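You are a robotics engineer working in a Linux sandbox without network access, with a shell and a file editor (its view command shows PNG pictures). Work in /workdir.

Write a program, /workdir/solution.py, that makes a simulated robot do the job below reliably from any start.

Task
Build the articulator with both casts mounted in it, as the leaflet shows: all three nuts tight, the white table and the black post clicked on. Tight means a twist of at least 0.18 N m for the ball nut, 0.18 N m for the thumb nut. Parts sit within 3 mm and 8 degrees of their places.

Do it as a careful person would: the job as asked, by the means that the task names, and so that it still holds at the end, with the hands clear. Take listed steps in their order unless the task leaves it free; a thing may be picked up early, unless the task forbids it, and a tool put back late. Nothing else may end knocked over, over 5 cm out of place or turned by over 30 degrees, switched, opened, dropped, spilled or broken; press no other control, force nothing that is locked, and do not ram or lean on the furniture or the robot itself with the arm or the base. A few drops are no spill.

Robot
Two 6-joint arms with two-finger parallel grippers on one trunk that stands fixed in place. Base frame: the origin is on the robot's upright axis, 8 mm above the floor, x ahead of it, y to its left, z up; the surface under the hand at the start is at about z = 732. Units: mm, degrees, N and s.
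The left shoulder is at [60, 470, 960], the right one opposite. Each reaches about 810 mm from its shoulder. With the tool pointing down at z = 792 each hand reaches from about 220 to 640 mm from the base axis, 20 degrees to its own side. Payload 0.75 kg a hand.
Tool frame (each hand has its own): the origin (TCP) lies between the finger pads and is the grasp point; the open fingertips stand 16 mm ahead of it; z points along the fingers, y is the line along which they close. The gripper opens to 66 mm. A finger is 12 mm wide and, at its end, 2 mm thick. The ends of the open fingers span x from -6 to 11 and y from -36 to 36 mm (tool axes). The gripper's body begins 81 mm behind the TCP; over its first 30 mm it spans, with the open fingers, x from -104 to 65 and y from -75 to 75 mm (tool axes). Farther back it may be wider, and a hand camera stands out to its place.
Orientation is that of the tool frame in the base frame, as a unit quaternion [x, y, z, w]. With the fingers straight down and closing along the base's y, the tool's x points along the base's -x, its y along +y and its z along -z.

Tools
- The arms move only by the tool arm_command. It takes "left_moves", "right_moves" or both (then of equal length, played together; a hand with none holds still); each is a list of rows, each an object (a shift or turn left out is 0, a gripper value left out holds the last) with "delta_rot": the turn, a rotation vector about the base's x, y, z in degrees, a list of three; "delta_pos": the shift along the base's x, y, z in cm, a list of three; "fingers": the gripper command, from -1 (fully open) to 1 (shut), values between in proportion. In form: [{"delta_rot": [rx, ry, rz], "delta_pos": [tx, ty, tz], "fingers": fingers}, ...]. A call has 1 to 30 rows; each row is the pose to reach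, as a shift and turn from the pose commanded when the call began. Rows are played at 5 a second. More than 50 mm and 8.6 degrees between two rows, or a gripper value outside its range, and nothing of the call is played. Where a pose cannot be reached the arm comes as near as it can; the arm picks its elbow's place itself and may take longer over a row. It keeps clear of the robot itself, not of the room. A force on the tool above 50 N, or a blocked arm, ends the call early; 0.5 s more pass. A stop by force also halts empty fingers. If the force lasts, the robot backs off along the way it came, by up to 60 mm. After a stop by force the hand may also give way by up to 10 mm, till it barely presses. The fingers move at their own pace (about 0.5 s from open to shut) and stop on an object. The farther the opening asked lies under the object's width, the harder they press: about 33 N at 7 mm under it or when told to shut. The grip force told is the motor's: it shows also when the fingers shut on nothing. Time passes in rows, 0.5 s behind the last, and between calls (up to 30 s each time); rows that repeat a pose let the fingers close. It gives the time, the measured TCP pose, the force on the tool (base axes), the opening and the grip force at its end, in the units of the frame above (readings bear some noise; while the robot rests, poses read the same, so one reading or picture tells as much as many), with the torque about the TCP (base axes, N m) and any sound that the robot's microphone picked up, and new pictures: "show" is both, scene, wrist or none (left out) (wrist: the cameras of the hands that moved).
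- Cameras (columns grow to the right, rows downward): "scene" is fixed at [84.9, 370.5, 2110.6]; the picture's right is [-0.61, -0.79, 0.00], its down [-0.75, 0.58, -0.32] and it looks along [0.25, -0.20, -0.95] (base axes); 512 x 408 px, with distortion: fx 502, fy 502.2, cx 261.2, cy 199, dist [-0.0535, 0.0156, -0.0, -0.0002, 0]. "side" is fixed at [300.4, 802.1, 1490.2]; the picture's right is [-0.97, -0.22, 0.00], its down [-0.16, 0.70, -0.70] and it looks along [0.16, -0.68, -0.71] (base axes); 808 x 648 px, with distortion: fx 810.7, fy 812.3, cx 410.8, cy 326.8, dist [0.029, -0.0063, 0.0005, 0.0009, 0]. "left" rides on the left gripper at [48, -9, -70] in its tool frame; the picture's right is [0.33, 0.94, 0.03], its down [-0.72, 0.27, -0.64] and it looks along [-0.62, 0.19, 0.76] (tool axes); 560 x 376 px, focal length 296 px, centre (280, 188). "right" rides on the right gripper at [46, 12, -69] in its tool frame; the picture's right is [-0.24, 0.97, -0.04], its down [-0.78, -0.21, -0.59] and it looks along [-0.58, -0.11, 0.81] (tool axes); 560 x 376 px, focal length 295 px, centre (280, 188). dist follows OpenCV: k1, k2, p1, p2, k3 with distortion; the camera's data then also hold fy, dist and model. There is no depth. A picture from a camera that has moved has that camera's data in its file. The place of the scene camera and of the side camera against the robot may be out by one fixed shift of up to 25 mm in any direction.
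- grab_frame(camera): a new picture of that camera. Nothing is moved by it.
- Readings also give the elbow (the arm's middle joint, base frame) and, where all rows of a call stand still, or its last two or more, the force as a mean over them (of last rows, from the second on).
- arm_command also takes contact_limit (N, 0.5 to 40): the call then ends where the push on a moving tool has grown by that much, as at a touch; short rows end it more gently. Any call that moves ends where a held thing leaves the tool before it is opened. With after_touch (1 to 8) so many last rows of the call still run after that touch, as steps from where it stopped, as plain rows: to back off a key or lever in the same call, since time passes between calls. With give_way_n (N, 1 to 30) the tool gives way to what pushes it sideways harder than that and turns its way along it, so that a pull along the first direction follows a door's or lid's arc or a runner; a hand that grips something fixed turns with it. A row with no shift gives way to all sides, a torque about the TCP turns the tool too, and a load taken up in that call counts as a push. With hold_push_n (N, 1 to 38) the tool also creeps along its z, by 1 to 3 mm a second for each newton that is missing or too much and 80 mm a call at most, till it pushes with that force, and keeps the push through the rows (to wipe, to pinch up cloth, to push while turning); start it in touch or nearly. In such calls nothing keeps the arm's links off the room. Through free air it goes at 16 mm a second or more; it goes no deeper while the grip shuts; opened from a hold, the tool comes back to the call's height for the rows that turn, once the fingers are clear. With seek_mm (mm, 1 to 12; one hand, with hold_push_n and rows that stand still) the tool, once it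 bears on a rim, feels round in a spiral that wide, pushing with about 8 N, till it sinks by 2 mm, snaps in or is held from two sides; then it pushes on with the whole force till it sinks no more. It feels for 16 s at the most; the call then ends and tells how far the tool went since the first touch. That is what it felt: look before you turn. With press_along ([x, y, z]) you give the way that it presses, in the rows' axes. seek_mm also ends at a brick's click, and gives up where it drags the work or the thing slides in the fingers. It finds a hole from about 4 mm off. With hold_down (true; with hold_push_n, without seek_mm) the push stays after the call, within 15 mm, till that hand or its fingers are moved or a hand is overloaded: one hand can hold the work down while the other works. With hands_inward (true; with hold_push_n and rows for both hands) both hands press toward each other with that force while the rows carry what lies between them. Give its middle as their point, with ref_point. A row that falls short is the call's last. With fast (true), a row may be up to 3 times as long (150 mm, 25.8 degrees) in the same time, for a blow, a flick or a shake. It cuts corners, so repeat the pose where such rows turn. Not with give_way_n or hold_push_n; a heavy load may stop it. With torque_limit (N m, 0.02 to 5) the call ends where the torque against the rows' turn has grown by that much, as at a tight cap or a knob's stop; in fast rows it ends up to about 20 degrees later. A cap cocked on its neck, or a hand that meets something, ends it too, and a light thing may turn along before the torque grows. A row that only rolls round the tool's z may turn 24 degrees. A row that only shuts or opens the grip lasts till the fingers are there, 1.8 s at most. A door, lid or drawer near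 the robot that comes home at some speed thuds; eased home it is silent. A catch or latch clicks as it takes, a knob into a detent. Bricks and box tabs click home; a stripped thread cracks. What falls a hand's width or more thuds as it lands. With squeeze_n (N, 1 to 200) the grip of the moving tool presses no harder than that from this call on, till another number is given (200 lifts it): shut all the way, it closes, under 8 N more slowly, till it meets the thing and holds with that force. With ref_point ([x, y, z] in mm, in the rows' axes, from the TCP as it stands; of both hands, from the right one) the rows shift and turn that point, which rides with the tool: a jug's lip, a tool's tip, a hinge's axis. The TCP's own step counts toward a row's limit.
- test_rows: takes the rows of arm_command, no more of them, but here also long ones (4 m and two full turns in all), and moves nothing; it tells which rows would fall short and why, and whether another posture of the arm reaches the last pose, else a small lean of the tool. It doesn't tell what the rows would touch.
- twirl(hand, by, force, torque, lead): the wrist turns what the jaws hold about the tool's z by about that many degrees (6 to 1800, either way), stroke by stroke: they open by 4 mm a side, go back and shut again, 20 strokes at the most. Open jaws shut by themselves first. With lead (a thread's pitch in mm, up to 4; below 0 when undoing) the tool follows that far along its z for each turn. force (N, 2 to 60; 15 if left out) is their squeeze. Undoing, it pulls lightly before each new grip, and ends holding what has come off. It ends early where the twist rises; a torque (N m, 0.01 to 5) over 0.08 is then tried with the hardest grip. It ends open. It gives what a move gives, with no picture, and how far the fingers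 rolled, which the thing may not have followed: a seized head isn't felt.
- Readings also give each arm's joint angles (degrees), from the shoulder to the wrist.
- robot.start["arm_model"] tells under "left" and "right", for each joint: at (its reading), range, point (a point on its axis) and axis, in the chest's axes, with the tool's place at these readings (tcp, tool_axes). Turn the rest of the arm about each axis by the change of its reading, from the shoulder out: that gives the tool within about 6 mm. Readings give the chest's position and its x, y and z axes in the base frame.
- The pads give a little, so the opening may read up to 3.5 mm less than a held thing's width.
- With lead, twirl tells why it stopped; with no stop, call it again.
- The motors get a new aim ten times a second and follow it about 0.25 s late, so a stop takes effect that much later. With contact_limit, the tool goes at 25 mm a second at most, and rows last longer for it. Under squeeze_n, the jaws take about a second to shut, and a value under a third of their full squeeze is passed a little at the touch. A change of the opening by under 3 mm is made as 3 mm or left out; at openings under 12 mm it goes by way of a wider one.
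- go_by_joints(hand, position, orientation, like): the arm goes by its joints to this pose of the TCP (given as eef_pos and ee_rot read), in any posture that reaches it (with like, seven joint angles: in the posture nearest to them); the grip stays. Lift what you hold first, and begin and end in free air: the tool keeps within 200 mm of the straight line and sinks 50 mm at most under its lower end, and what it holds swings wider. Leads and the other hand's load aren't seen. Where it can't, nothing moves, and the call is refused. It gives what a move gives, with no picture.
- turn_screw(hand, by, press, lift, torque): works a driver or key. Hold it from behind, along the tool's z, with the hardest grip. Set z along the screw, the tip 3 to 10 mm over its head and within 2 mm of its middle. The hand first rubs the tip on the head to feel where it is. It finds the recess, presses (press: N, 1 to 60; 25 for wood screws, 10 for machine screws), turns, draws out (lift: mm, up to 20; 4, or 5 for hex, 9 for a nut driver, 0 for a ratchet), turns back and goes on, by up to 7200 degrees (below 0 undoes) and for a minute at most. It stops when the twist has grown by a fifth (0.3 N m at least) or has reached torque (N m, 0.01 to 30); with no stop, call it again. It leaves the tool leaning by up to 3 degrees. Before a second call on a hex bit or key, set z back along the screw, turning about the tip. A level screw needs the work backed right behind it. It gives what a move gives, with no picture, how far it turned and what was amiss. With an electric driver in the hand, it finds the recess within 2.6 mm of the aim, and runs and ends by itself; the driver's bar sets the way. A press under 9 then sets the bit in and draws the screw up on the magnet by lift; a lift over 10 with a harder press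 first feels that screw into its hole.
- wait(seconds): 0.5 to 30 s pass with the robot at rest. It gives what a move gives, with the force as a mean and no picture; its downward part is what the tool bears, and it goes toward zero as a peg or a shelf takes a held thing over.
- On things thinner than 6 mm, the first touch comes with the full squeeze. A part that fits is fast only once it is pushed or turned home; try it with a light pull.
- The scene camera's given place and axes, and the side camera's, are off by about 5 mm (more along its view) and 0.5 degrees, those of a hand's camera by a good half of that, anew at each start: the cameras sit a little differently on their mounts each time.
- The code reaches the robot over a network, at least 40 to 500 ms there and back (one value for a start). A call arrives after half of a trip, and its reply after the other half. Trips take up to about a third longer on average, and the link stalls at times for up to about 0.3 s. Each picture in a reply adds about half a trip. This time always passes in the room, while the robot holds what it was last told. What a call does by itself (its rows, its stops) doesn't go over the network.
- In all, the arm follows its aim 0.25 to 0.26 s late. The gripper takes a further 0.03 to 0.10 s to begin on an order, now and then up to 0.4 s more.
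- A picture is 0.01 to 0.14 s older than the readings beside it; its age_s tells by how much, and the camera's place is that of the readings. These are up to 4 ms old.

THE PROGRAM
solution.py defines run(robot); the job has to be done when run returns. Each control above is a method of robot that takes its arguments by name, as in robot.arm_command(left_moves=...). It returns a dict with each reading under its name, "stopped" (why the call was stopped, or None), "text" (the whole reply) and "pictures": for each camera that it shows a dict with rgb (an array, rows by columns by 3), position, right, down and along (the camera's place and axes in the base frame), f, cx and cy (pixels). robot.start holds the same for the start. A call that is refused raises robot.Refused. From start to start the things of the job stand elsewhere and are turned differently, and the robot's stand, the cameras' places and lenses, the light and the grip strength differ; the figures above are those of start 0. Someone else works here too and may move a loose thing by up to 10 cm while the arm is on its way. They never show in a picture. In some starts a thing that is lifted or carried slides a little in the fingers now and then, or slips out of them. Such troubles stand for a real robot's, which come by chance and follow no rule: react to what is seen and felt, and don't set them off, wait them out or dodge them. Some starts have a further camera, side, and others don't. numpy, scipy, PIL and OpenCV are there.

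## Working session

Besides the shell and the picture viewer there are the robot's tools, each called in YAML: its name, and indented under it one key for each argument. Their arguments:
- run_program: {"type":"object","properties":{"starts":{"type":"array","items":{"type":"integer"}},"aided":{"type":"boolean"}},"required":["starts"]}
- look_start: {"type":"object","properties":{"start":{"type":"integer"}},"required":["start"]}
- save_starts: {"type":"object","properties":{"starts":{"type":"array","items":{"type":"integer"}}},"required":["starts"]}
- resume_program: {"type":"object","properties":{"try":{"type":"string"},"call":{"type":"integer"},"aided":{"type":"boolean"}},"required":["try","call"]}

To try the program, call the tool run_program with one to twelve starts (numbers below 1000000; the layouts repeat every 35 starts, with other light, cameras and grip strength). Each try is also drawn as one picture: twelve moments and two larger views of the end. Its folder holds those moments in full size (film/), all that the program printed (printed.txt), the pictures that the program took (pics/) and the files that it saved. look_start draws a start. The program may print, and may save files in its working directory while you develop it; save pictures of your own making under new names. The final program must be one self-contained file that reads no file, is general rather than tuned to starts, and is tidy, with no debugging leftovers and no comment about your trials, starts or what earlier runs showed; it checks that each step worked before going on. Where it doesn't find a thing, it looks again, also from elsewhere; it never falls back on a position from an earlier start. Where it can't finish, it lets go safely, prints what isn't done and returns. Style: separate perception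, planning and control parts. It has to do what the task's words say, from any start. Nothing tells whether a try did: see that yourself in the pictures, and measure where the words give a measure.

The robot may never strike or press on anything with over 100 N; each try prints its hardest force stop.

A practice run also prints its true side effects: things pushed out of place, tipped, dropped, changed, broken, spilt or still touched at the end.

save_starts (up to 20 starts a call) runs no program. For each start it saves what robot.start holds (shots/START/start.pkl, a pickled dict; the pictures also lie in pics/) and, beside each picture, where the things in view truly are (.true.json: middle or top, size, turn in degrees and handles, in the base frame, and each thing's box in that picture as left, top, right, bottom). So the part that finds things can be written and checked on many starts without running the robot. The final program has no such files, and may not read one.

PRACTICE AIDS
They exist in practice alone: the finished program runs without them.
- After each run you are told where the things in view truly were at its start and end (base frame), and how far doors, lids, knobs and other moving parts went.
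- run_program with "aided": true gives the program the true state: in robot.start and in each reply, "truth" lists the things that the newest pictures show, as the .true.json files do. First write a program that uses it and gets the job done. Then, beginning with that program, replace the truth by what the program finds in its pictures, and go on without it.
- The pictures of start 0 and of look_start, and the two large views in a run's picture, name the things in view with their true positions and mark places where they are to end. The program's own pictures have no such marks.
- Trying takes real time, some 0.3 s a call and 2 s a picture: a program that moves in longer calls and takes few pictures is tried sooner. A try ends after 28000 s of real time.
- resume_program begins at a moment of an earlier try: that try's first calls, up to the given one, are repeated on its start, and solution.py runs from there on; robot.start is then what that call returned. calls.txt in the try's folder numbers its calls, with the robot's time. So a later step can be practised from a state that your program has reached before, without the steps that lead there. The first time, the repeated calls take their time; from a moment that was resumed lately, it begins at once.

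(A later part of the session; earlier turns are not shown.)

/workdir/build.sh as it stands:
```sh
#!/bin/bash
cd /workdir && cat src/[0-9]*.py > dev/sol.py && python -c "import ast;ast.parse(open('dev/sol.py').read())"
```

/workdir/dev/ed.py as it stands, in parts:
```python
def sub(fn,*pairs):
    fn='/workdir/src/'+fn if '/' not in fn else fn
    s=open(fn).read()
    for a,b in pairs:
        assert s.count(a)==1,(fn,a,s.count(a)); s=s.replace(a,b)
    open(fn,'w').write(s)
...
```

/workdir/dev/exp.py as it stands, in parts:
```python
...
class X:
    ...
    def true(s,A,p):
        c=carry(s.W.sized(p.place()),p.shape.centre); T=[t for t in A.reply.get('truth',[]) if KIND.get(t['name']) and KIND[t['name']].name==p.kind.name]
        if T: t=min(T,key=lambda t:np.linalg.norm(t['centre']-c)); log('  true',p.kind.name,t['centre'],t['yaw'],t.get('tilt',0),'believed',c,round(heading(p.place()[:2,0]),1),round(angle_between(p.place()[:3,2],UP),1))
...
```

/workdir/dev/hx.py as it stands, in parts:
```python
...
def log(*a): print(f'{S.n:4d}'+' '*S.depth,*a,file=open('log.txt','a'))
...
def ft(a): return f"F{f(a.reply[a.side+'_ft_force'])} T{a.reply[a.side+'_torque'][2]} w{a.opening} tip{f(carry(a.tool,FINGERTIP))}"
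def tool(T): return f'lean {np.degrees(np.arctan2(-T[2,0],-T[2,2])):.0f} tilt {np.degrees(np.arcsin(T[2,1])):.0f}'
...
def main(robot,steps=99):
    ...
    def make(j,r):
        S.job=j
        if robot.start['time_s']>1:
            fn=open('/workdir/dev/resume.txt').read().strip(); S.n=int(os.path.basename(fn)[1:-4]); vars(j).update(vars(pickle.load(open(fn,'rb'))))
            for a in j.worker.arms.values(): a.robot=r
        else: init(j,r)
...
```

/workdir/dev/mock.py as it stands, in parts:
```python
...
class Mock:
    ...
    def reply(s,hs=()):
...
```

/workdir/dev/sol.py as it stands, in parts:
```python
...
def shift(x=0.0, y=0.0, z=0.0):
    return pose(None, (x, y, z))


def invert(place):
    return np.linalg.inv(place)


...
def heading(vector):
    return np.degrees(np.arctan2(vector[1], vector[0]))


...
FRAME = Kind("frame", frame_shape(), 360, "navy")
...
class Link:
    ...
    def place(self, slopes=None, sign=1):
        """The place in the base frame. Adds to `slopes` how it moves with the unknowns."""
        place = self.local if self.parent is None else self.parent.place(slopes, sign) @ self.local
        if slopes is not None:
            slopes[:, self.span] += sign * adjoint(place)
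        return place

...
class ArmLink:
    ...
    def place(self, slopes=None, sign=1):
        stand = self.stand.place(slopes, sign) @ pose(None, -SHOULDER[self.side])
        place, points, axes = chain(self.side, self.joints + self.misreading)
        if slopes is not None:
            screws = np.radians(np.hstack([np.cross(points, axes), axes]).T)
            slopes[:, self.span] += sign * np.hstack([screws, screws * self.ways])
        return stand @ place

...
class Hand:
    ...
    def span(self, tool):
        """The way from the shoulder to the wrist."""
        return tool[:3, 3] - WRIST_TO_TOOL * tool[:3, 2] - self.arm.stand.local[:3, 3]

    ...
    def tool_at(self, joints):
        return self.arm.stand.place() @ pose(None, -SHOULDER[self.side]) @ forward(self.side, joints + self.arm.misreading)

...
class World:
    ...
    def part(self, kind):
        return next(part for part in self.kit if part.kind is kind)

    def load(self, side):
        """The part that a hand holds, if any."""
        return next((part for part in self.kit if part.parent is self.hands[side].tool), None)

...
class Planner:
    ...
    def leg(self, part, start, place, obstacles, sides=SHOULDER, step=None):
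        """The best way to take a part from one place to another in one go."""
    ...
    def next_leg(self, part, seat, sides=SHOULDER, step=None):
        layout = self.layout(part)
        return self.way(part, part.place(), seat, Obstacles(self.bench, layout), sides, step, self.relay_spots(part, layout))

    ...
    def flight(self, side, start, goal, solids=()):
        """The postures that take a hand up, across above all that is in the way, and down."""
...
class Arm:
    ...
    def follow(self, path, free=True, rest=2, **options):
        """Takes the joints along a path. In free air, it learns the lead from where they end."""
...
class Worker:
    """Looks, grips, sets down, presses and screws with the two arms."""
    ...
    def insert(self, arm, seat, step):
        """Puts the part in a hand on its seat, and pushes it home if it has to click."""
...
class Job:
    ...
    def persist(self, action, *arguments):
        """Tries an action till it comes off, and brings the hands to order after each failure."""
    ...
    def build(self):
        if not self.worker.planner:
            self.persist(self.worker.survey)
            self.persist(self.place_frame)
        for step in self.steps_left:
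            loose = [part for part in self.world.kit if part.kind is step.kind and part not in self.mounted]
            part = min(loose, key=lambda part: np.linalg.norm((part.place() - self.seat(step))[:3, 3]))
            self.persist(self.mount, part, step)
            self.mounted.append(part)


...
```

View /workdir/runs/026_start35/film.png

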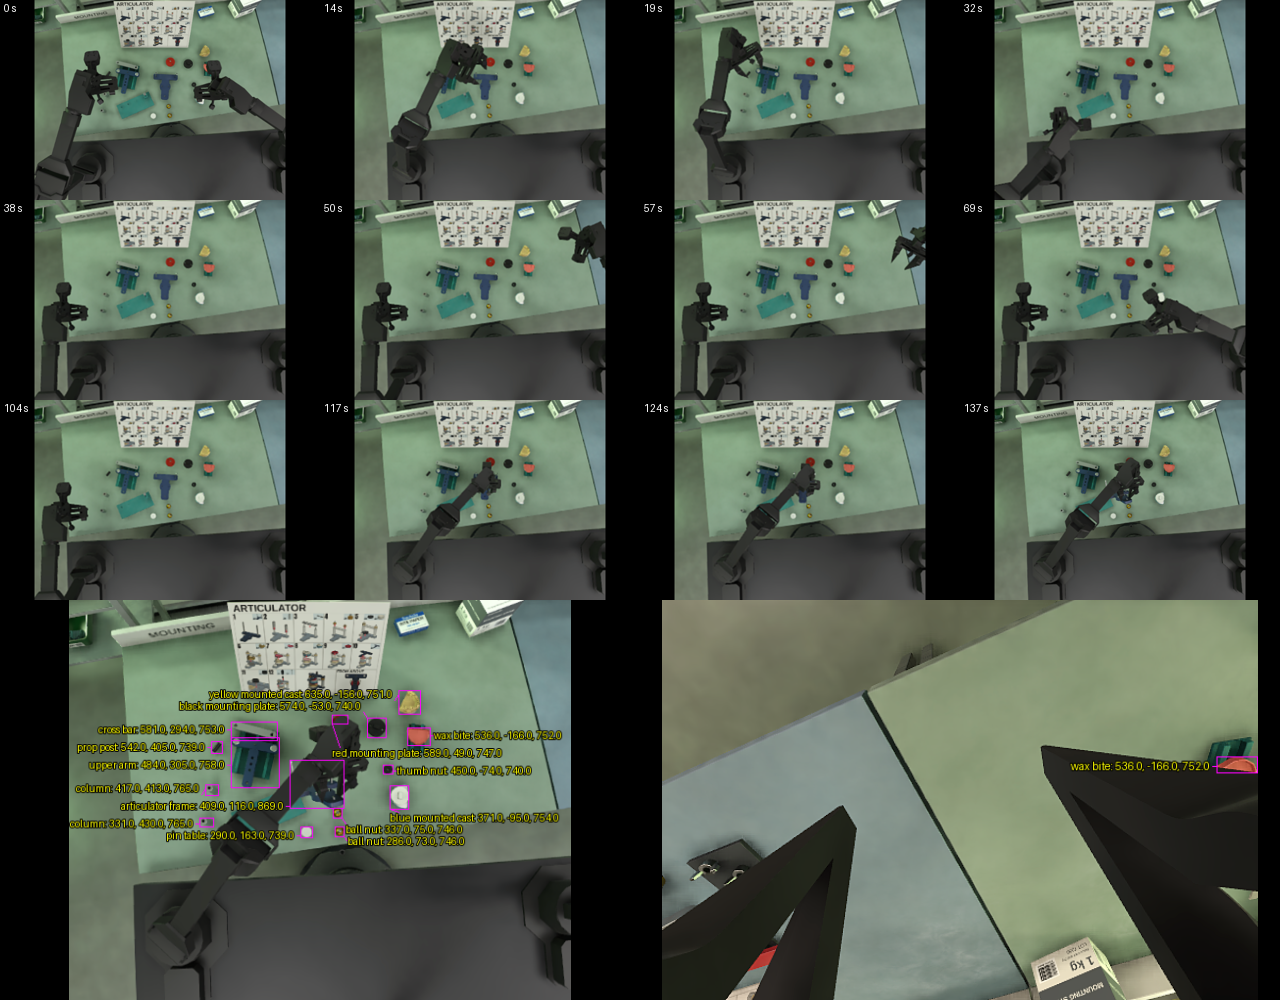

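```bash
cd /workdir/dev; cat > /tmp/a.py <<'E'
import sys; sys.path.insert(0,'/workdir/dev')
from hx import *
for s,n in ((35,31),(38,30),(50,28)):
    d=f'/workdir/runs/026_start{s}/'
    j=pickle.load(open(d+'s22.pkl','rb'))
    P=j.worker.planner
    site=P.site(j.steps_left); leg=P.next_leg(j.frame,site)[0]
    W,raw,idx,tr=pickle.load(open(d+f'w{n:04d}_0.pkl','rb'))
    P.world=W; P.bench.world=W
    h=W.hands[leg.side]; fr=W.part(FRAME)
    print(s,'site',site[:3,3],heading(site[:3,0]),'leg',leg.place[:3,3],heading(leg.place[:3,0]),raw[2])
    path=P.flight(leg.side,h.tool.place(),shift(z=35)@leg.place@invert(fr.local))
    for q in path: print(q, h.tool_at(q)[:3,3], np.linalg.norm(h.span(h.tool_at(q))).round())
E
OPENBLAS_NUM_THREADS=1 python /tmp/a.py; cat ../runs/026_start35/printed.txt | cut -c1-300
```

```text
35 site [320.  -30.  733.1] -14.999999999999996 leg [320.  -30.  733.1] -14.999999999999996 [-43.2  57.5  55.8 -10.2  79.5 -33. ]
[-43.2  55.   55.7 -10.1  82.1 -33.4] [412.3  97.6 786.2] 562.0
[-43.2  52.4  54.9 -10.1  85.5 -34. ] [412.3  97.6 815.8] 563.0
[-43.2  50.2  53.2 -10.1  89.3 -34.6] [412.3  97.6 845.4] 567.0
[-44.6  49.9  53.8 -10.4  86.9 -42.5] [406.2  84.  843.8] 565.0
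[-46.1  49.5  54.5 -10.6  84.5 -50.3] [399.7  70.4 842.2] 564.0
[-47.6  49.1  55.2 -10.9  82.1 -58.2] [392.8  57.  841.9] 563.0
[-49.   48.6  55.7 -11.1  79.9 -66.1] [385.5  43.6 842.8] 562.0
[-50.5  48.2  56.3 -11.4  77.6 -74. ] [377.8  30.5 843.5] 560.0
[-52.   47.8  57.  -11.6  75.3 -81.9] [369.8  17.4 843.8] 559.0
[-53.5  47.4  57.7 -11.8  72.9 -89.7] [361.3   4.6 843.9] 558.0
[-54.9  47.1  58.4 -12.1  70.4 -97.6] [352.4  -8.  843.7] 556.0
[ -56.4   46.8   59.1  -12.3   67.8 -105.4] [343.1 -20.4 843.2] 555.0
[ -57.9   46.5   59.9  -12.6   65.2 -113.2] [333.5 -32.5 842.4] 553.0
[ -59.3   46.3   60.7  -12.8   62.5 -121. ] [323.4 -44.4 841.4] 551.0
[ -60.8   46.1   61.5  -13.1   59.8 -128.8] [313.  -55.9 840.2] 549.0
[ -60.8   47.6   62.5  -13.4   57.4 -128.2] [313.  -55.9 821.4] 547.0
[ -60.8   49.2   63.2  -13.7   55.1 -127.6] [313.  -55.9 802.5] 546.0
[ -60.8   50.7   63.5  -14.    53.3 -127.1] [313.  -55.9 786.4] 545.0
38 site [390. -40. 745.] 45.0 leg [390. -40. 745.] 45.0 [ 57.9  64.7  37.9 -13.8  77.6 -93.6]
[ 57.9  60.9  38.3 -13.6  80.9 -94.5] [413.2   4.8 811. ] 590.0
[ 57.9  56.   39.7 -13.5  84.3 -95.4] [409.7  -0.8 853.9] 588.0
[ 57.9  50.6  41.9 -13.5  87.3 -96.2] [403.8 -10.4 896.7] 585.0
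[ 57.3  50.1  42.6 -12.1  87.2 -88.4] [404.7 -13.3 896.8] 584.0
[ 56.6  49.6  42.5 -10.8  87.8 -80.7] [405.6 -16.  901.3] 584.0
[ 55.9  49.1  42.5  -9.5  88.4 -73. ] [406.4 -18.8 905.7] 584.0
[ 55.2  48.6  42.5  -8.1  88.9 -65.2] [407.2 -21.5 909.8] 584.0
[ 54.5  48.1  42.5  -6.8  89.4 -57.3] [407.9 -24.2 913.4] 584.0
[ 53.9  47.6  42.7  -5.5  89.7 -49.4] [408.5 -26.9 916.5] 584.0
[ 53.2  47.1  43.1  -4.1  89.9 -41.4] [409.2 -29.5 918.9] 583.0
[ 52.5  46.7  43.6  -2.8  89.9 -33.5] [409.8 -32.2 920.6] 583.0
[ 51.8  46.2  44.2  -1.5  89.8 -25.4] [410.4 -34.7 921.5] 582.0
[ 51.1  45.7  45.1  -0.2  89.5 -17.4] [410.9 -37.3 921.7] 580.0
[50.5 45.2 46.   1.2 89.1 -9.4] [411.4 -39.8 921.1] 579.0
[49.8 44.7 46.7  2.5 88.9 -1.3] [412.  -42.3 922.2] 578.0
[49.1 44.2 47.5  3.8 88.6  6.7] [412.5 -44.7 922.9] 577.0
[48.4 43.8 48.5  5.1 88.2 14.7] [413.  -47.1 922.8] 575.0
[47.7 43.3 49.5  6.4 87.6 22.7] [413.5 -49.5 922. ] 573.0
[47.  42.9 50.7  7.7 86.9 30.7] [414.  -51.9 920.4] 571.0
[46.4 42.5 52.   9.1 86.  38.7] [414.5 -54.2 918.1] 569.0
[45.7 42.1 53.4 10.4 85.1 46.6] [415.  -56.5 915.1] 566.0
[45.  41.8 54.8 11.7 84.  54.5] [415.6 -58.8 911.4] 563.0
[44.3 41.5 56.3 13.  82.8 62.3] [416.1 -61.1 907.3] 561.0
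[43.6 41.2 57.8 14.4 81.6 70. ] [416.7 -63.3 902.8] 558.0
[42.9 41.  59.3 15.7 80.4 77.8] [417.3 -65.5 898.2] 554.0
[42.3 40.8 60.8 17.1 79.2 85.5] [417.9 -67.8 893.4] 551.0
[42.3 42.7 63.7 17.4 74.6 84.1] [417.9 -67.8 860.8] 545.0
[42.3 45.2 65.7 17.8 70.3 82.8] [417.9 -67.8 828.1] 540.0
[42.2 47.6 66.7 18.2 67.  81.8] [417.9 -67.8 800.1] 538.0
50 site [370.  -10.  737.9] 0.0 leg [370.  -10.  737.9] 0.0 [  55.9   58.5   50.3  -13.6   64.9 -110.8]
[  55.9   56.5   49.9  -13.3   67.3 -111.4] [434.2  -5.7 796.5] 573.0
[  55.9   54.5   48.7  -13.1   70.4 -112.2] [434.2  -5.7 822.4] 575.0
[  55.9   52.9   46.8  -12.8   73.8 -113.1] [434.2  -5.7 848.3] 578.0
[  55.7   52.1   47.7  -12.    73.5 -105.4] [432.3  -6.6 851. ] 576.0
[ 55.5  51.2  48.5 -11.1  73.5 -97.8] [430.6  -7.4 855.4] 575.0
[ 55.3  50.3  49.2 -10.3  73.5 -90.1] [428.7  -8.2 860.1] 574.0
[ 55.2  49.4  49.9  -9.4  73.5 -82.5] [426.9  -9.1 864.9] 573.0
[ 55.   48.5  50.7  -8.6  73.5 -74.8] [425.  -10.  869.7] 571.0
[ 54.8  47.6  51.4  -7.8  73.5 -67.1] [423.2 -10.9 874.3] 570.0
[ 54.6  46.7  52.1  -7.   73.5 -59.3] [421.2 -11.9 878.5] 569.0
[ 54.5  45.8  53.   -6.2  73.4 -51.6] [419.3 -13.  882.3] 567.0
[ 54.3  45.   53.8  -5.4  73.2 -43.8] [417.4 -14.  885.5] 566.0
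[ 54.1  44.2  54.8  -4.6  72.9 -35.9] [415.4 -15.1 888.1] 564.0
[ 53.9  43.5  55.8  -3.8  72.4 -28.1] [413.4 -16.3 890. ] 562.0
[ 53.8  42.7  56.9  -3.1  71.9 -20.2] [411.4 -17.5 891.2] 559.0
[ 53.6  42.   58.2  -2.3  71.2 -12.4] [409.4 -18.7 891.5] 557.0
[53.4 41.3 59.5 -1.5 70.5 -4.5] [407.4 -20.  891.1] 554.0
[53.3 40.7 60.8 -0.8 69.6  3.4] [405.3 -21.3 889.8] 551.0
[53.1 40.  62.1 -0.  68.9 11.3] [403.3 -22.7 890. ] 548.0
[52.9 39.3 63.2  0.7 68.4 19.2] [401.2 -24.1 891.5] 546.0
[52.8 38.6 64.3  1.5 67.8 27. ] [399.2 -25.5 892.3] 543.0
[52.6 37.9 65.6  2.2 67.1 34.9] [397.1 -27.  892.3] 540.0
[52.4 37.3 66.9  3.  66.2 42.8] [395.1 -28.5 891.6] 537.0
[52.2 36.7 68.3  3.7 65.3 50.7] [393.  -30.1 890.1] 534.0
[52.1 36.1 69.7  4.5 64.2 58.5] [390.9 -31.7 887.8] 530.0
[51.9 35.6 71.2  5.2 63.1 66.3] [388.9 -33.4 884.9] 526.0
[51.7 35.2 72.7  6.  61.8 74.2] [386.8 -35.1 881.4] 522.0
[51.6 34.8 74.3  6.8 60.5 81.9] [384.7 -36.8 877.4] 518.0
[51.4 34.5 75.8  7.6 59.1 89.7] [382.7 -38.6 873.1] 514.0
[51.2 34.2 77.4  8.4 57.7 97.4] [380.6 -40.5 868.6] 509.0
[ 51.   33.9  78.9   9.2  56.4 105.1] [378.5 -42.3 864. ] 505.0
[ 50.9  33.6  80.4  10.1  55.  112.8] [376.5 -44.3 859.3] 500.0
[ 50.7  33.4  81.9  10.9  53.6 120.5] [374.4 -46.2 854.7] 496.0
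[ 50.5  33.2  83.4  11.8  52.2 128.1] [372.4 -48.3 850.3] 491.0
[ 50.4  32.9  84.9  12.8  50.8 135.6] [370.2 -50.2 846.2] 487.0
[ 50.4  34.7  85.7  13.3  48.2 134.9] [370.2 -50.2 827.2] 484.0
[ 50.4  36.6  86.4  13.8  45.8 134.1] [370.2 -50.2 808.3] 482.0
[ 50.4  38.4  86.7  14.3  43.7 133.4] [370.2 -50.2 792. ] 481.0
Setback: the left arm was stopped: stopped in row 4 (left hand): the arm was blocked; the commanded pose is now the measured one.
Setback: the left arm was stopped: stopped in row 4 (left hand): the arm was blocked; the commanded pose is now the measured one.
Setback: the left arm was stopped: stopped in row 4 (left hand): the arm was blocked; the commanded pose is now the measured one.
Setback: the left arm was stopped: stopped in row 8 (left hand): the force on the tool passed its limit at 50 N (the readings are from after the stop); the commanded pose is now the measured one.
Giving up: too many setbacks in one step. Not done: column, column, cross bar, ball nut, ball nut, black plate, white table, yellow cast, wax bite, blue cast, red plate, upper arm, thumb nut, black post, incisal pin.
CRASH
```

```bash
cd /workdir; echo /workdir/runs/026_start35/s22.pkl > dev/resume.txt; cat > solution.py <<'E'
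import sys; sys.path.insert(0,'/workdir/dev')
import hx
from hx import *
def run(robot):
    hx.Job.ATTEMPTS=1
    def put_down(self,arm,place):
        part=self.world.load(arm.side)
        path=self.planner.flight(arm.side,arm.tool,shift(z=35)@place@invert(part.local))
        log('burden',arm.burden,'q',arm.joints,'aim',arm.aim,arm.learnt,ft(arm))
        q0=arm.joints.copy()
        for name,pp,rest in (('up3',path[:3],3),('down',[path[1],path[0],q0],3),('up4',path[:6],3),('rest',path[3:],3)):
            try: arm.follow(pp,rest=rest,free=False)
            except Trouble as e: log(e)
            log(name,'q',arm.joints,'want',pp[-1],'aim',arm.aim,ft(arm),arm.reply['time_s'])
        raise KeyboardInterrupt
    Worker.put_down=put_down
    hx.main(robot)
E
```

```text
(no output)
```

resume_program:
  try: "026_start35"
  call: 22
  aided: true

```text
start 35: the program ran to its end; ended at 462 s after 165 calls; force stops 0; side effects: none; picture: runs/027_start35/film.png
truly, at the start (base frame, mm): articulator frame middle [446.0, 88.0, 782.0], turned -96.0 degrees; column middle [417.0, 413.0, 765.0], turned -156.0 degrees; column middle [331.0, 430.0, 765.0], turned -33.0 degrees; cross bar middle [581.0, 294.0, 753.0], turned 72.0 degrees; black mounting plate middle [574.0, -53.0, 740.0], turned -112.0 degrees; yellow mounted cast middle [635.0, -156.0, 751.0], turned -31.0 degrees; wax bite middle [536.0, -166.0, 752.0], turned -98.0 degrees; blue mounted cast middle [371.0, -95.0, 754.0], turned 174.0 degrees; red mounting plate middle [589.0, 49.0, 747.0], turned -54.0 degrees; upper arm middle [484.0, 305.0, 758.0], turned -104.0 degrees; incisal pin middle [397.0, 198.0, 797.0], turned -70.0 degrees; ball nut middle [337.0, 75.0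, 746.0], turned 117.0 degrees; ball nut middle [286.0, 73.0, 746.0], turned -61.0 degrees; pin table middle [290.0, 163.0, 739.0], turned 175.0 degrees; thumb nut middle [450.0, -74.0, 740.0], turned 59.0 degrees; prop post middle [542.0, 405.0, 739.0], turned 141.0 degrees
truly, at the end (base frame, mm): articulator frame middle [446.0, 92.0, 782.0], turned -93.0 degrees; column middle [505.0, 143.0, 781.0], turned 34.0 degrees; column middle [500.0, 36.0, 781.0], turned 65.0 degrees; cross bar middle [503.0, 90.0, 819.0], turned -93.0 degrees; black mounting plate middle [574.0, -53.0, 740.0], turned -112.0 degrees; yellow mounted cast middle [635.0, -156.0, 751.0], turned -31.0 degrees; wax bite middle [536.0, -166.0, 752.0], turned -98.0 degrees; blue mounted cast middle [371.0, -95.0, 754.0], turned 174.0 degrees; red mounting plate middle [589.0, 49.0, 747.0], turned -54.0 degrees; upper arm middle [484.0, 305.0, 758.0], turned -104.0 degrees; incisal pin middle [397.0, 198.0, 797.0], turned -70.0 degrees; ball nut middle [505.0, 143.0, 837.0], turned -164.0 degrees; ball nut middle [286.0, 73.0, 746.0], turned -61.0 degrees; pin table middle [290.0, 163.0, 739.0], turned 175.0 degrees; thumb nut middle [450.0, -74.0, 740.0], turned 59.0 degrees; prop post middle [542.0, 405.0, 739.0], turned 141.0 degrees
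Setback: no hand can turn the ball nut where the frame stands.
Giving up: too many setbacks in one step. Not done: ball nut, black plate, white table, yellow cast, wax bite, blue cast, red plate, upper arm, thumb nut, black post, incisal pin.
```

```bash
cd /workdir; W=300 ./lg start35
```

```text
 22 DUMP == column t 69.1 real 0
 22 pick left column lean 0 tilt 0 q [ -9. 20. 119. -1. 39. -81.]
 24 look column 0.47 bel (412.9 414.7 765.8) y1 t0 | d (4.1 -1.7 -0.8) y-156 t0
 25 look column 0.47 bel (412.9 414.7 766) y1 t0 | d (4.1 -1.7 -1) y-156 t0
 29 settle (-1.1 -0.3 -1.5)
 30 shut 19.4 F(6.1 -0.3 -0.4) T0.02 w18.2 tip(411.8 414.5 776.8)
 31 look column 0.10 bel (411.9 415.2 794.8) y1 t0.3 | d (4.1 -2.2 -0.8) y-156 t1
 31 insert
 31 hover
 33 look column 0.10 bel (504.5 137.4 903.4) y-170 t0.4 | d (3.5 -3.4 -1.4) y32 t1
 33 work True bel (443.1 89.8 783) y-96 t0 | d (2.9 -1.8 -1) y-96 t0 
 bel (504.8 137.5 903.2) y-170 t0.5 | d (3.2 -3.5 -1.2) y32 t1
 34 look column 0.11 bel (504.8 137.7 870.5) y-171 t0.5 | d (3.2 -3.7 -1.5) y32 t1
 34 work True bel (443.1 89.8 783) y-96 t0 | d (2.9 -1.8 -1) y-96 t0 
 bel (504.9 137.5 870.6) y-171 t0.5 | d (3.1 -3.5 -1.6) y32 t1
 39 settle (0.1 -0.2 1.2)
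 41 lower True (0.8 0.6 0.6) lean -0 tilt 1 F(0.8 0.1 5.5) T01 w17.9 tip(505.4 137.8 792.3)
 41 let_go
 44 work True bel (443 89.9 783.1) y-96 t0 | d (3 -1.9 -1.1) y-96 t0
 44 look column 0.28 bel (505.2 137.6 781.7) y-171 t0.3 | d (2.8 -2.6 -0.7) y31 t0 inframe (-53.1 54.8 16) loc (-53.6 54.9 15.4)
 44 DUMP == column t 119.1 real 40
 44 pick left column lean 15 tilt 0 q [ -0. 14. 132. -15. 44. 148.]
 45 look column 0.51 bel (326.5 431.8 766) y-0 t0 | d (4.5 -1.8 -1) y-33 t0
 46 look column 0.47 bel (326.5 431.8 765.9) y-0 t0 | d (4.5 -1.8 -0.9) y-33 t0
 50 settle (0.7 -0.3 -0.4)
 51 shut 19.4 F(7.1 0.1 0.2) T03 w17.1 tip(326.2 430.7 779.3)
 52 look column 0.16 bel (325.2 432.1 795.9) y-0 t0.6 | d (4.8 -2.1 0.1) y-25 t1
 52 insert
 52 hover
 53 look column 0.16 bel (494.7 34 902.1) y84 t0.6 | d (2.3 -3 -1.1) y60 t1
 53 work True bel (443 89.9 782.7) y-96 t0 | d (3 -1.9 -0.7) y-96 t0 
 bel (494.5 34.1 901.9) y84 t0.6 | d (2.5 -3.1 -0.9) y60 t1
 54 look column 0.15 bel (492.8 33.1 869.5) y84 t0.3 | d (3.2 -3.1 -1.5) y61 t0
 54 work True bel (443.1 89.8 782.7) y-96 t0 | d (2.9 -1.8 -0.7) y-96 t0 
 bel (492.8 33.2 869.2) y84 t0.3 | d (3.2 -3.2 -1.2) y61 t0
 56 settle (-0.4 0.2 0.6)
 58 lower True (-0.3 1 0.9) lean 14 tilt 0 F(1.1 -2 7.1) T02 w17.1 tip(494.6 30.5 795.7)
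 58 let_go
 61 work True bel (443.1 89.9 782.7) y-96 t0 | d (2.9 -1.9 -0.7) y-96 t0
 61 look column 0.17 bel (493.4 31.7 781) y84 t0.4 | d (2.6 -1.7 0) y61 t0 inframe (52.3 53.8 16) loc (52.8 54.1 15.1)
 61 DUMP == cross bar t 155.7 real 68
 61 pick left cross bar lean -0 tilt -5 q [-19. 56. 56. -1. 71. 92.]
 62 look cross bar 0.46 bel (577.4 297.2 751.8) y72 t0.5 | d (3.6 -3.2 1.2) y72 t0
 63 look cross bar 0.41 bel (577.3 297 751.8) y72 t0.4 | d (3.7 -3 1.2) y72 t0
 64 settle (0.2 0.2 1.9)
 65 shut 21.4 F(-13.6 5.4 3.7) T05 w20.7 tip(576.7 296.9 751)
 66 look cross bar 0.13 bel (576.8 296.9 777.9) y72 t1.5 | d (4.2 -2.9 2.1) y72 t3
 66 insert
 66 hover
 68 look cross bar 0.21 bel (501.2 83.8 871.6) y-96 t0.3 | d (2.8 -3.8 2.4) y-96 t3
 68 work True bel (443.2 90 783) y-96 t0 | d (2.8 -2 -1) y-96 t0 
 bel (501.1 83.5 871.6) y-96 t0.2 | d (2.9 -3.5 2.4) y-96 t3
 69 look cross bar 0.16 bel (500.2 82.7 847) y-96 t0.8 | d (2.8 -3.7 2) y-96 t3
 69 work True bel (443.2 90.1 783) y-96 t0 | d (2.8 -2.1 -1) y-96 t0 
 bel (500.1 82.6 847.1) y-96 t0.8 | d (2.9 -3.6 1.9) y-96 t3
 75 settle (0.5 -0.8 -0.6)
 77 lower True (0.5 0.6 0.1) lean -1 tilt -4 F(4.2 -1.7 4.1) T04 w20.7 tip(500 84.3 818.7)
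 77 let_go
 80 work True bel (443.3 90.1 783.1) y-96 t0 | d (3.7 -2.1 -1.1) y-97 t0
 80 look cross bar 0.23 bel (500 84.1 818.2) y-97 t0.2 | d (3 -3.1 0.8) y-97 t0 inframe (0.1 54.4 81.7) loc (0 55.1 79.1)
 80 DUMP == ball nut t 196.2 real 103
 80 pick left ball nut lean 0 tilt 0 q [-55. 43. 86. -1. 49. 7.]
 81 look ball nut 0.43 bel (334.6 76.6 746.7) y1 t0 | d (2.4 -1.6 -0.7) y117 t0
 82 look ball nut 0.27 bel (334.6 76.6 746.7) y1 t0 | d (2.4 -1.6 -0.7) y117 t0
 83 settle (-0.3 -0.6 -0.7)
 84 shut 25 F(3 -3.7 7.4) T0.05 w24.1 tip(334.7 75.3 734.8)
 85 look ball nut 0.11 bel (334.7 76.5 774.6) y1 t0.7 | d (2.3 -1.5 -1.6) y117 t0
 85 screw
 85 hover
 87 look ball nut 0.12 bel (507.8 136.4 880.2) y-170 t0.7 | d (3.2 -2.4 -1.2) y-54 t1
 87 work True bel (443.3 90.1 783.2) y-96 t0 | d (3.7 -2.1 -1.2) y-97 t0 
 bel (507.9 136.3 880.6) y-170 t0.8 | d (3.1 -2.3 -1.6) y-54 t1
 87 touch
 89 work True bel (445.2 90 783.1) y-97 t0 | d (1.8 -2 -1.1) y-97 t0
 90 work True bel (445.2 90 783.2) y-97 t0 | d (1.8 -2 -1.2) y-97 t0
 91 settle (-0.3 0.1 -0.6)
 93 press right 20 F(4.1 13.2 31.1) T-0.1 w0 tip(413.5 96.3 750.4)
 94 look ball nut 0.16 bel (508.2 136.6 880.5) y-169 t3 | d (2.8 -2.6 -1.5) y-54 t1
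 94 work True bel (444.2 90.3 782.7) y-97 t0 | d (2.8 -2.3 -0.7) y-97 t0 
 bel (508.3 136.5 880.1) y-169 t3 | d (2.7 -2.5 -1.1) y-54 t1
 95 look ball nut 0.11 bel (505.9 136.7 852.4) y-169 t0.3 | d (2.1 -2.7 -1.4) y-54 t3
 95 work True bel (444.1 90.3 782.7) y-96 t0 | d (2.9 -2.3 -0.7) y-97 t0 
 bel (506 136.7 852.3) y-169 t0.2 | d (2 -2.7 -1.3) y-54 t3
 97 settle (0 -0.1 -0.3)
 98 lower True (0.5 0.7 0.6) lean 2 tilt 1 F(5.5 -4.6 12.2) T03 w24.1 tip(505.7 138.9 832.9)
 100 spin True 163 F(3.4 -3.1 3) T0.07 w24.1 tip(504.3 140.1 832.1)
 104 work True bel (444 90.5 782.7) y-96 t0 | d (3 -1.5 -0.7) y-96 t0
 104 look ball nut 0.15 bel (506.6 138.4 844.3) y-96 t0.3 | d (2.4 -2.4 -1.3) y-20 t0 inframe (-53.1 54.7 97.7) loc (-54.4 54.9 97.8)
 109 settle (0.2 -0.5 -0.5)
 110 shut 25.1 F(-12.8 9.8 -4.7) T0.04 w24.1 tip(507 137.5 833)
 112 spin True 163 F(7.3 -4.8 -0.6) T0.04 w24.1 tip(507.9 138.7 832.1)
 116 work True bel (444 90.5 782.6) y-96 t0 | d (3 -1.5 -0.6) y-96 t0
 116 look ball nut 0.22 bel (506.3 138.6 843.6) y-96 t1.3 | d (1.7 -1.6 -1.6) y13 t0 inframe (-54 53.7 96.8) loc (-54.3 54.9 97.1)
 121 settle (-1 1.2 -2.3)
 122 shut 25.1 F(14.7 -10.8 -0.6) T0.01 w24.1 tip(505.4 139.7 830.1)
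 124 spin True 162 F(-4.4 3.3 1.6) T0.06 w24.1 tip(504.6 141.7 829.1)
 128 work True bel (443.9 90.7 782.5) y-96 t0 | d (3.1 0.3 -0.5) y-95 t0
 128 look ball nut 0.21 bel (505.4 140.7 842.7) y-96 t1.5 | d (1.6 -1.7 -1.7) y46 t0 inframe (-52.9 53.6 95.8) loc (-56 54 96.3)
 133 settle (0.1 0.9 -1.7)
 134 shut 25.1 F(-2 2.2 1.3) T02 w24.1 tip(506.2 140.5 829.9)
 136 spin True 162 F(-2.5 2.3 -2) T0.03 w23.8 tip(505.9 141.8 829.5)
 140 work True bel (443.2 92.1 782.6) y-94 t0 | d (3.8 -1.1 -0.6) y-94 t0
 140 look ball nut 0.20 bel (504.3 141.6 841.1) y-94 t1.5 | d (2.7 -1.6 -1.1) y81 t0 inframe (-53 54.5 94.8) loc (-53.6 55.5 94.8)
 142 settle (-0.2 0.1 0.1)
 143 shut 25.1 F(0.3 2.3 -1.9) T0.03 w23.8 tip(505.3 141.2 830.4)
 145 spin True 162 F(2.7 -1 0.1) T0.04 w23.5 tip(505.1 142.4 829.6)
 149 work True bel (443.3 92.6 782.6) y-94 t0 | d (3.7 -1.6 -0.6) y-94 t0
 149 look ball nut 0.20 bel (504.2 142.1 839.9) y-94 t1.5 | d (2.8 -2.1 -0.9) y116 t0 inframe (-53 54.5 93.9) loc (-53.5 55.5 93.5)
 154 settle (-1.1 0.7 -2.7)
 155 shut 25 F(13.6 -11.3 -0.2) T0.01 w23.5 tip(504 141.9 826.2)
 157 spin True 162 F(-0.7 1.7 -0.8) T0.05 w23.5 tip(503.3 144.3 825)
 161 work True bel (443.3 92.7 782.7) y-94 t0 | d (3.7 -0.7 -0.7) y-93 t0
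 161 look ball nut 0.21 bel (503.4 143.6 839.2) y-94 t0.3 | d (2.6 -1.6 -1.2) y148 t0 inframe (-53 54.4 92.9) loc (-54.7 54.6 92.7)
 166 settle (0.2 -0.3 -0.2)
 167 shut 25 F(3.6 -2.5 -0.3) T0 w23.5 tip(504.4 142.7 827.9)
 169 !! stopped in row 10 (left hand): the torque grew by the amount asked; the commanded pose is now the measured one 
 169 spin False 146 F(2.8 -1.2 1) T-0.26 w23.5 tip(505.1 144.9 827)
 169 tighten
 170 press right 20 F(2.3 3.9 26.2) T0.16 w0 tip(411.2 97.4 749.9)
 171 spin True 147 F(-2.4 1 -2) T0.33 w23.5 tip(504.6 145.1 827.6)
 171 let_go
 180 work True bel (442.8 94.3 782.6) y-93 t0 | d (3.2 -2.3 -0.6) y-93 t0
 180 look ball nut 0.28 bel (502.3 145.3 838) y-93 t0.2 | d (2.7 -2.3 -1) y-164 t0 inframe (-54 54.3 91.9) loc (-53.8 55.1 91.6)
 180 DUMP == ball nut t 445.1 real 468
 180 TROUBLE no hand can turn the ball nut where the frame stands
 180 recover
 187 END 4 real 477
```

```bash
cd /workdir; python - <<'E'
import sys; sys.path.insert(0,'dev')
from ed import *
sub('src/9_skills.py',("""            self.persist(self.worker.survey)
            self.persist(self.place_frame)
""","""            self.persist(self.worker.survey)
        if not self.mounted:
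            self.persist(self.place_frame)
"""))
E
cat dev/ed.py; ./build.sh; grep -n "if not self.mounted" dev/sol.py
```

```text
def sub(fn,*pairs):
    fn='/workdir/src/'+fn if '/' not in fn else fn
    s=open(fn).read()
    for a,b in pairs:
        assert s.count(a)==1,(fn,a,s.count(a)); s=s.replace(a,b)
    open(fn,'w').write(s)
def between(fn,a,b,new):
    fn='/workdir/src/'+fn; s=open(fn).read(); i=s.index(a); j=s.index(b,i+1) if b else len(s); open(fn,'w').write(s[:i]+new+s[j:])
2231:        if not self.mounted:
```

resume_program:
  try: "026_start35"
  call: 22
  aided: true

```text
start 35: the program ran to its end; ended at 106 s after 13 calls; force stops 0; side effects: arti frame is still touched; picture: runs/028_start35/film.png
truly, at the start (base frame, mm): articulator frame middle [446.0, 88.0, 782.0], turned -96.0 degrees; column middle [417.0, 413.0, 765.0], turned -156.0 degrees; column middle [331.0, 430.0, 765.0], turned -33.0 degrees; cross bar middle [581.0, 294.0, 753.0], turned 72.0 degrees; black mounting plate middle [574.0, -53.0, 740.0], turned -112.0 degrees; yellow mounted cast middle [635.0, -156.0, 751.0], turned -31.0 degrees; wax bite middle [536.0, -166.0, 752.0], turned -98.0 degrees; blue mounted cast middle [371.0, -95.0, 754.0], turned 174.0 degrees; red mounting plate middle [589.0, 49.0, 747.0], turned -54.0 degrees; upper arm middle [484.0, 305.0, 758.0], turned -104.0 degrees; incisal pin middle [397.0, 198.0, 797.0], turned -70.0 degrees; ball nut middle [337.0, 75.0, 746.0], turned 117.0 degrees; ball nut middle [286.0, 73.0, 746.0], turned -61.0 degrees; pin table middle [290.0, 163.0, 739.0], turned 175.0 degrees; thumb nut middle [450.0, -74.0, 740.0], turned 59.0 degrees; prop post middle [542.0, 405.0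, 739.0], turned 141.0 degrees
truly, at the end (base frame, mm): articulator frame middle [440.0, 85.0, 813.0], turned -85.0 degrees; column middle [417.0, 413.0, 765.0], turned -156.0 degrees; column middle [331.0, 430.0, 765.0], turned -33.0 degrees; cross bar middle [581.0, 294.0, 753.0], turned 72.0 degrees; black mounting plate middle [574.0, -53.0, 740.0], turned -112.0 degrees; yellow mounted cast middle [635.0, -156.0, 751.0], turned -31.0 degrees; wax bite middle [536.0, -166.0, 752.0], turned -98.0 degrees; blue mounted cast middle [371.0, -95.0, 754.0], turned 174.0 degrees; red mounting plate middle [589.0, 49.0, 747.0], turned -54.0 degrees; upper arm middle [484.0, 305.0, 758.0], turned -104.0 degrees; incisal pin middle [397.0, 198.0, 797.0], turned -70.0 degrees; ball nut middle [337.0, 75.0, 746.0], turned 117.0 degrees; ball nut middle [286.0, 73.0, 746.0], turned -61.0 degrees; pin table middle [290.0, 163.0, 739.0], turned 175.0 degrees; thumb nut middle [450.0, -74.0, 740.0], turned 59.0 degrees; prop post middle [542.0, 405.0, 739.0], turned 141.0 degrees
```

```bash
cd /workdir; W=400 ./lg start35
```

```text
 22 DUMP == frame t 69.1 real 0
 22 pick left frame lean -15 tilt 0 q [-43. 58. 56. -10. 76. -32.]
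 24 look frame 0.23 bel (443.2 89.9 783.1) y-96 t0 | d (2.8 -1.9 -1.1) y-96 t0
 25 look frame 0.19 bel (443.2 89.9 783.7) y-96 t0 | d (2.8 -1.9 -1.7) y-96 t0
 29 settle (-1.2 0.5 -3.1)
 30 shut 41.8 F(-6.1 4.1 -7.4) T0.04 w42.3 tip(409.3 94.1 737.3)
 31 look frame 01 bel (441.4 93.1 802.3) y-96 t1.4 | d (9.6 -3.1 -7.3) y-96 t12
 31 put_down
 31 burden 6.108820718290832 q [-43.1 56.1 56.2 -10.2 79.6 -32.8] aim [-43.2 51.5 56. -10.3 79.5 -33.1] {-1: array([ 0. , -0.5, 0.1, 0. , -0. , -0.1]), 1: array([-0. , -0.4, 0.1, -0.1, 0. , 0. ])} F(2.1 -0.8 -12.3) T0.06 w42.3 tip(406.6 97.2 756.6)
 32 !! stopped in row 5 (left hand): the arm was blocked; the commanded pose is now the measured one stops so far: 1
 32 the left arm was stopped: stopped in row 5 (left hand): the arm was blocked; the commanded pose is now the measured one
 32 up3 q [-43.1 55.5 53.5 -10.4 87.7 -34.3] want [-43.1 50.1 53.6 -10.1 88.1 -34.2] aim [-43.1 54.2 53.1 -10.5 87.7 -34.3] F(-0.7 0.8 -2.7) T04 w42.3 tip(396.9 105.2 781.1) 100.2
 33 !! stops so far: 1
 33 down q [-43.1 54.2 57.9 -10.4 78.8 -32.7] want [-43.1 56.1 56.2 -10.2 79.6 -32.8] aim [-43.1 54.4 56.1 -10.7 79.6 -32.6] F(0.5 -1.7 2) T0.05 w42.3 tip(406.6 96.8 765.9) 102.3
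 34 !! stopped in row 6 (left hand): the arm was blocked; the commanded pose is now the measured one stops so far: 2
 34 the left arm was stopped: stopped in row 6 (left hand): the arm was blocked; the commanded pose is now the measured one
 34 up4 q [-43.6 54. 54.8 -10.5 86. -37. ] want [-47.5 48.9 55.3 -10.9 81.5 -57.9] aim [-43.6 52.7 54.4 -10.6 86.1 -37. ] F(-1.1 0.2 -2.5) T0.05 w42.3 tip(396.1 99.1 787.4) 104.1
 35 !! stopped in row 5 (left hand): the arm was blocked; the commanded pose is now the measured one stops so far: 3
 35 the left arm was stopped: stopped in row 5 (left hand): the arm was blocked; the commanded pose is now the measured one
 35 rest q [-45.2 53.7 55.2 -11. 84.2 -47.2] want [ -60.9 50.8 63.3 -14.2 53.3 -127.1] aim [-45.2 52.4 54.8 -11.1 84.2 -47.2] F(-11.3 11.7 -3.9) T0.05 w42.6 tip(388.3 84 786.7) 105.7
 35 DUMP stop t 105.7 real 30
```

```bash
cd /workdir; grep -H "pick .* frame" runs/02[0-6]*/log.txt | sed 's/  */ /g'; grep -h -A12 "pick .* frame" runs/026_start{43,47,36,52,54,56,66}/log.txt | grep "shut\|lower\|look" | sed 's/  */ /g' | cut -c1-150 | head -40; python - <<'E'
import json,glob
t=json.load(open(sorted(glob.glob('/workdir/shots/0/pics/*scene*.true.json')+glob.glob('/workdir/shots/0/*scene*.true.json'))[0]))
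print(str(t)[:600])
E
```

```text
runs/025_start0/log.txt: 22 pick left frame lean 0 tilt 0 q [-47. 48. 74. -1. 55. -39.]
runs/025_start12/log.txt: 22 pick right frame lean 0 tilt 0 q [ 56. 33. 102. 1. 48. 8.]
runs/025_start6/log.txt: 22 pick left frame lean 0 tilt 0 q [-44. 43. 86. -1. 53. -30.]
runs/026_start35/log.txt: 22 pick left frame lean -15 tilt 0 q [-43. 58. 56. -10. 76. -32.]
runs/026_start36/log.txt: 22 pick right frame lean 0 tilt 0 q [ 52. 57. 58. 2. 66. -133.]
runs/026_start38/log.txt: 22 pick right frame lean -15 tilt 0 q [ 58. 66. 38. -14. 75. -93.]
runs/026_start43/log.txt: 22 pick right frame lean -22 tilt 0 q [ 43. 45. 82. -12. 70. -25.]
runs/026_start47/log.txt: 22 pick right frame lean 0 tilt 0 q [ 56. 33. 102. 1. 48. 8.]
runs/026_start50/log.txt: 22 pick right frame lean -15 tilt 0 q [ 56. 60. 50. -15. 63. -110.]
runs/026_start52/log.txt: 22 pick right frame lean 0 tilt 0 q [ 45. 40. 91. 0. 48. -62.]
runs/026_start56/log.txt: 22 pick right frame lean -22 tilt 0 q [ 47. 59. 57. 18. 49. 135.]
runs/026_start66/log.txt: 22 pick left frame lean 0 tilt 0 q [-51. 37. 97. -0. 48. -46.]
 23 look frame 0.21 bel (412.4 -186.6 793.7) y-15 t0.0 | true-bel (1.6 3.6 0.3) y-14 t0
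 24 look frame 0.13 bel (412.4 -186.5 793.7) y-15 t0.0 | true-bel (1.6 3.5 0.3) y-14 t0
 26 shut 43.1 F(7.7 8.9 8.3) T-0.17 w43.5 tip(404.2 -219.6 747.4)
 27 look frame -0.01 bel (413.3 -186.8 818.1) y-15 t1.0 | true-bel (3.7 11.8 -10.1) y-14 t15
 29 look frame -0.08 bel (411.8 -76.4 832.0) y165 t1.2 | true-bel (-1.8 -8.6 -15.0) y165 t25
 30 look frame 0.06 bel (410.9 -77.6 804.3) y164 t10.9 | true-bel (2.1 4.6 -0.3) y165 t10
 35 lower True (0.6 1.2 0.7) lean -13 tilt -0 F(-0.4 -0.1 3.7) T-0.03 w43.5 tip(419.0 -46.2 745.8)
 38 look frame 0.21 bel (411.2 -77.3 793.1) y166 t0.0 | true-bel (1.8 4.3 0.9) y166 t0
 23 look frame 0.26 bel (312.6 -96.4 794.2) y-42 t0.0 | true-bel (-10.6 1.4 -0.2) y-42 t0
 24 look frame 0.19 bel (312.6 -96.4 794.4) y-42 t0.0 | true-bel (-10.6 1.4 -0.4) y-42 t0
 27 shut 41.4 F(5.5 8.5 0.7) T-0.09 w41.6 tip(291.4 -120.0 747.3)
 28 look frame 0.10 bel (312.0 -97.9 819.4) y-42 t0.7 | true-bel (-11.0 0.9 -0.4) y-42 t1
 29 look frame 0.12 bel (323.4 -19.9 832.0) y75 t0.5 | true-bel (-10.4 0.9 -1.0) y75 t1
 30 look frame 0.12 bel (323.6 -20.3 803.4) y75 t0.8 | true-bel (-10.6 1.3 -0.4) y75 t1
 35 lower True (2.0 3.0 1.7) lean -1 tilt -1 F(-3.2 -4.5 5.0) T0.06 w41.6 tip(354.2 -25.5 748.9)
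 38 look frame 0.20 bel (322.7 -17.9 793.6) y75 t0.0 | true-bel (-9.7 1.9 0.4) y75 t0
 23 look frame 0.15 bel (366.6 -32.6 778.1) y99 t0.0 | true-bel (0.4 2.6 0.9) y100 t0
 24 look frame 0.12 bel (366.7 -32.6 778.1) y99 t0.0 | true-bel (0.3 2.6 0.9) y100 t0
 27 shut 40.1 F(2.7 1.7 0.0) T-0.02 w40.7 tip(396.8 -27.7 733.9)
 28 look frame 0.14 bel (366.9 -33.5 798.5) y100 t1.1 | true-bel (0.1 2.5 0.5) y100 t1
 29 look frame 0.14 bel (352.1 -20.2 813.6) y15 t0.6 | true-bel (0.9 2.2 0.4) y15 t1
 30 look frame 0.12 bel (351.8 -21.6 785.5) y15 t0.4 | true-bel (1.2 2.6 0.5) y15 t1
 36 lower True (1.1 2.6 1.4) lean 0 tilt -0 F(-6.7 -10.7 1.1) T0.13 w40.7 tip(359.5 -48.4 734.6)
 39 look frame 0.14 bel (351.9 -18.9 777.7) y15 t0.0 | true-bel (1.1 2.9 1.3) y15 t0
 23 look frame 0.16 bel (381.3 -114.0 785.8) y20 t0.0 | true-bel (3.7 1.0 0.2) y20 t0
 24 look frame 0.15 bel (381.3 -114.0 785.9) y20 t0.0 | true-bel (3.7 1.0 0.1) y20 t0
 28 shut 42.2 F(8.6 9.9 -0.1) T-0.02 w42.7 tip(392.0 -143.8 738.9)
 29 look frame 0.13 bel (379.2 -116.3 807.8) y19 t1.0 | true-bel (3.8 1.3 -0.8) y20 t1
 30 look frame 0.16 bel (301.4 -40.2 824.6) y15 t0.5 | true-bel (3.6 1.2 -0.6) y15 t0
 31 look frame 0.11 bel (301.4 -40.7 794.7) y15 t0.3 | true-bel (3.6 1.7 0.3) y15 t0
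 38 lower True (0.9 1.3 1.0) lean 0 tilt -0 F(-1.8 -2.6 3.2) T0.04 w42.7 tip(309.7 -70.6 738.9)
 41 look frame 0.19 bel (301.7 -40.5 785.6) y15 t0.0 | true-bel (3.3 1.5 0.4) y15 t0
 24 look frame 0.25 bel (439.6 -7.0 780.8) y174 t0.0 | true-bel (-0.6 -1.0 0.2) y174 t0
 25 look frame 0.22 bel (439.6 -7.0 780.5) y174 t0.0 | true-bel (-0.6 -1.0 0.5) y174 t0
 27 shut 41.8 F(-6.2 -7.7 2.7) T0.12 w41.9 tip(443.1 26.4 736.0)
 28 look frame 0.08 bel (437.9 -7.9 802.2) y175 t0.8 | true-bel (-0.9 -1.1 -0.2) y174 t1
 29 look frame 0.09 bel (389.6 -136.9 819.0) y-135 t0.6 | true-bel (-1.6 -1.1 -1.0) y-135 t1
 30 look frame 0.06 bel (390.3 -136.5 791.2) y-135 t0.7 | true-bel (-1.3 -0.5 -0.2) y-135 t1
 36 lower True (0.1 0.6 0.7) lean -22 tilt -0 F(-7.9 -6.6 5.7) T0.03 w41.9 tip(365.0 -114.6 736.6)
 39 look frame 0.22 bel (388.6 -138.6 781.0) y-135 t0.0 | true-bel (-1.6 -0.4 0.0) y-135 t0
{'time_s': 0.0, 'things': [{'name': 'articulator frame', 'centre': [446.0, 88.0, 782.0], 'size': [136.0, 143.0, 100.0], 'yaw': -96.0, 'tilt': 0, 'foot_top_z': [732.0, 832.0], 'box': [242, 161, 280, 222]}, {'name': 'column', 'centre': [417.0, 413.0, 765.0], 'size': [19.0, 19.0, 66.0], 'yaw': -156.0, 'tilt': 0, 'foot_top_z': [732.0, 798.0], 'box': [168, 268, 179, 279]}, {'name': 'column', 'centre': [331.0, 430.0, 765.0], 'size': [19.0, 19.0, 66.0], 'yaw': -33.0, 'tilt': 0, 'foot_top_z': [732.0, 798.0], 'box': [181, 298, 192, 308]}, {'name': 'cross bar', 'centre': [581.0, 294.0, 753.0], 'size': [
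```

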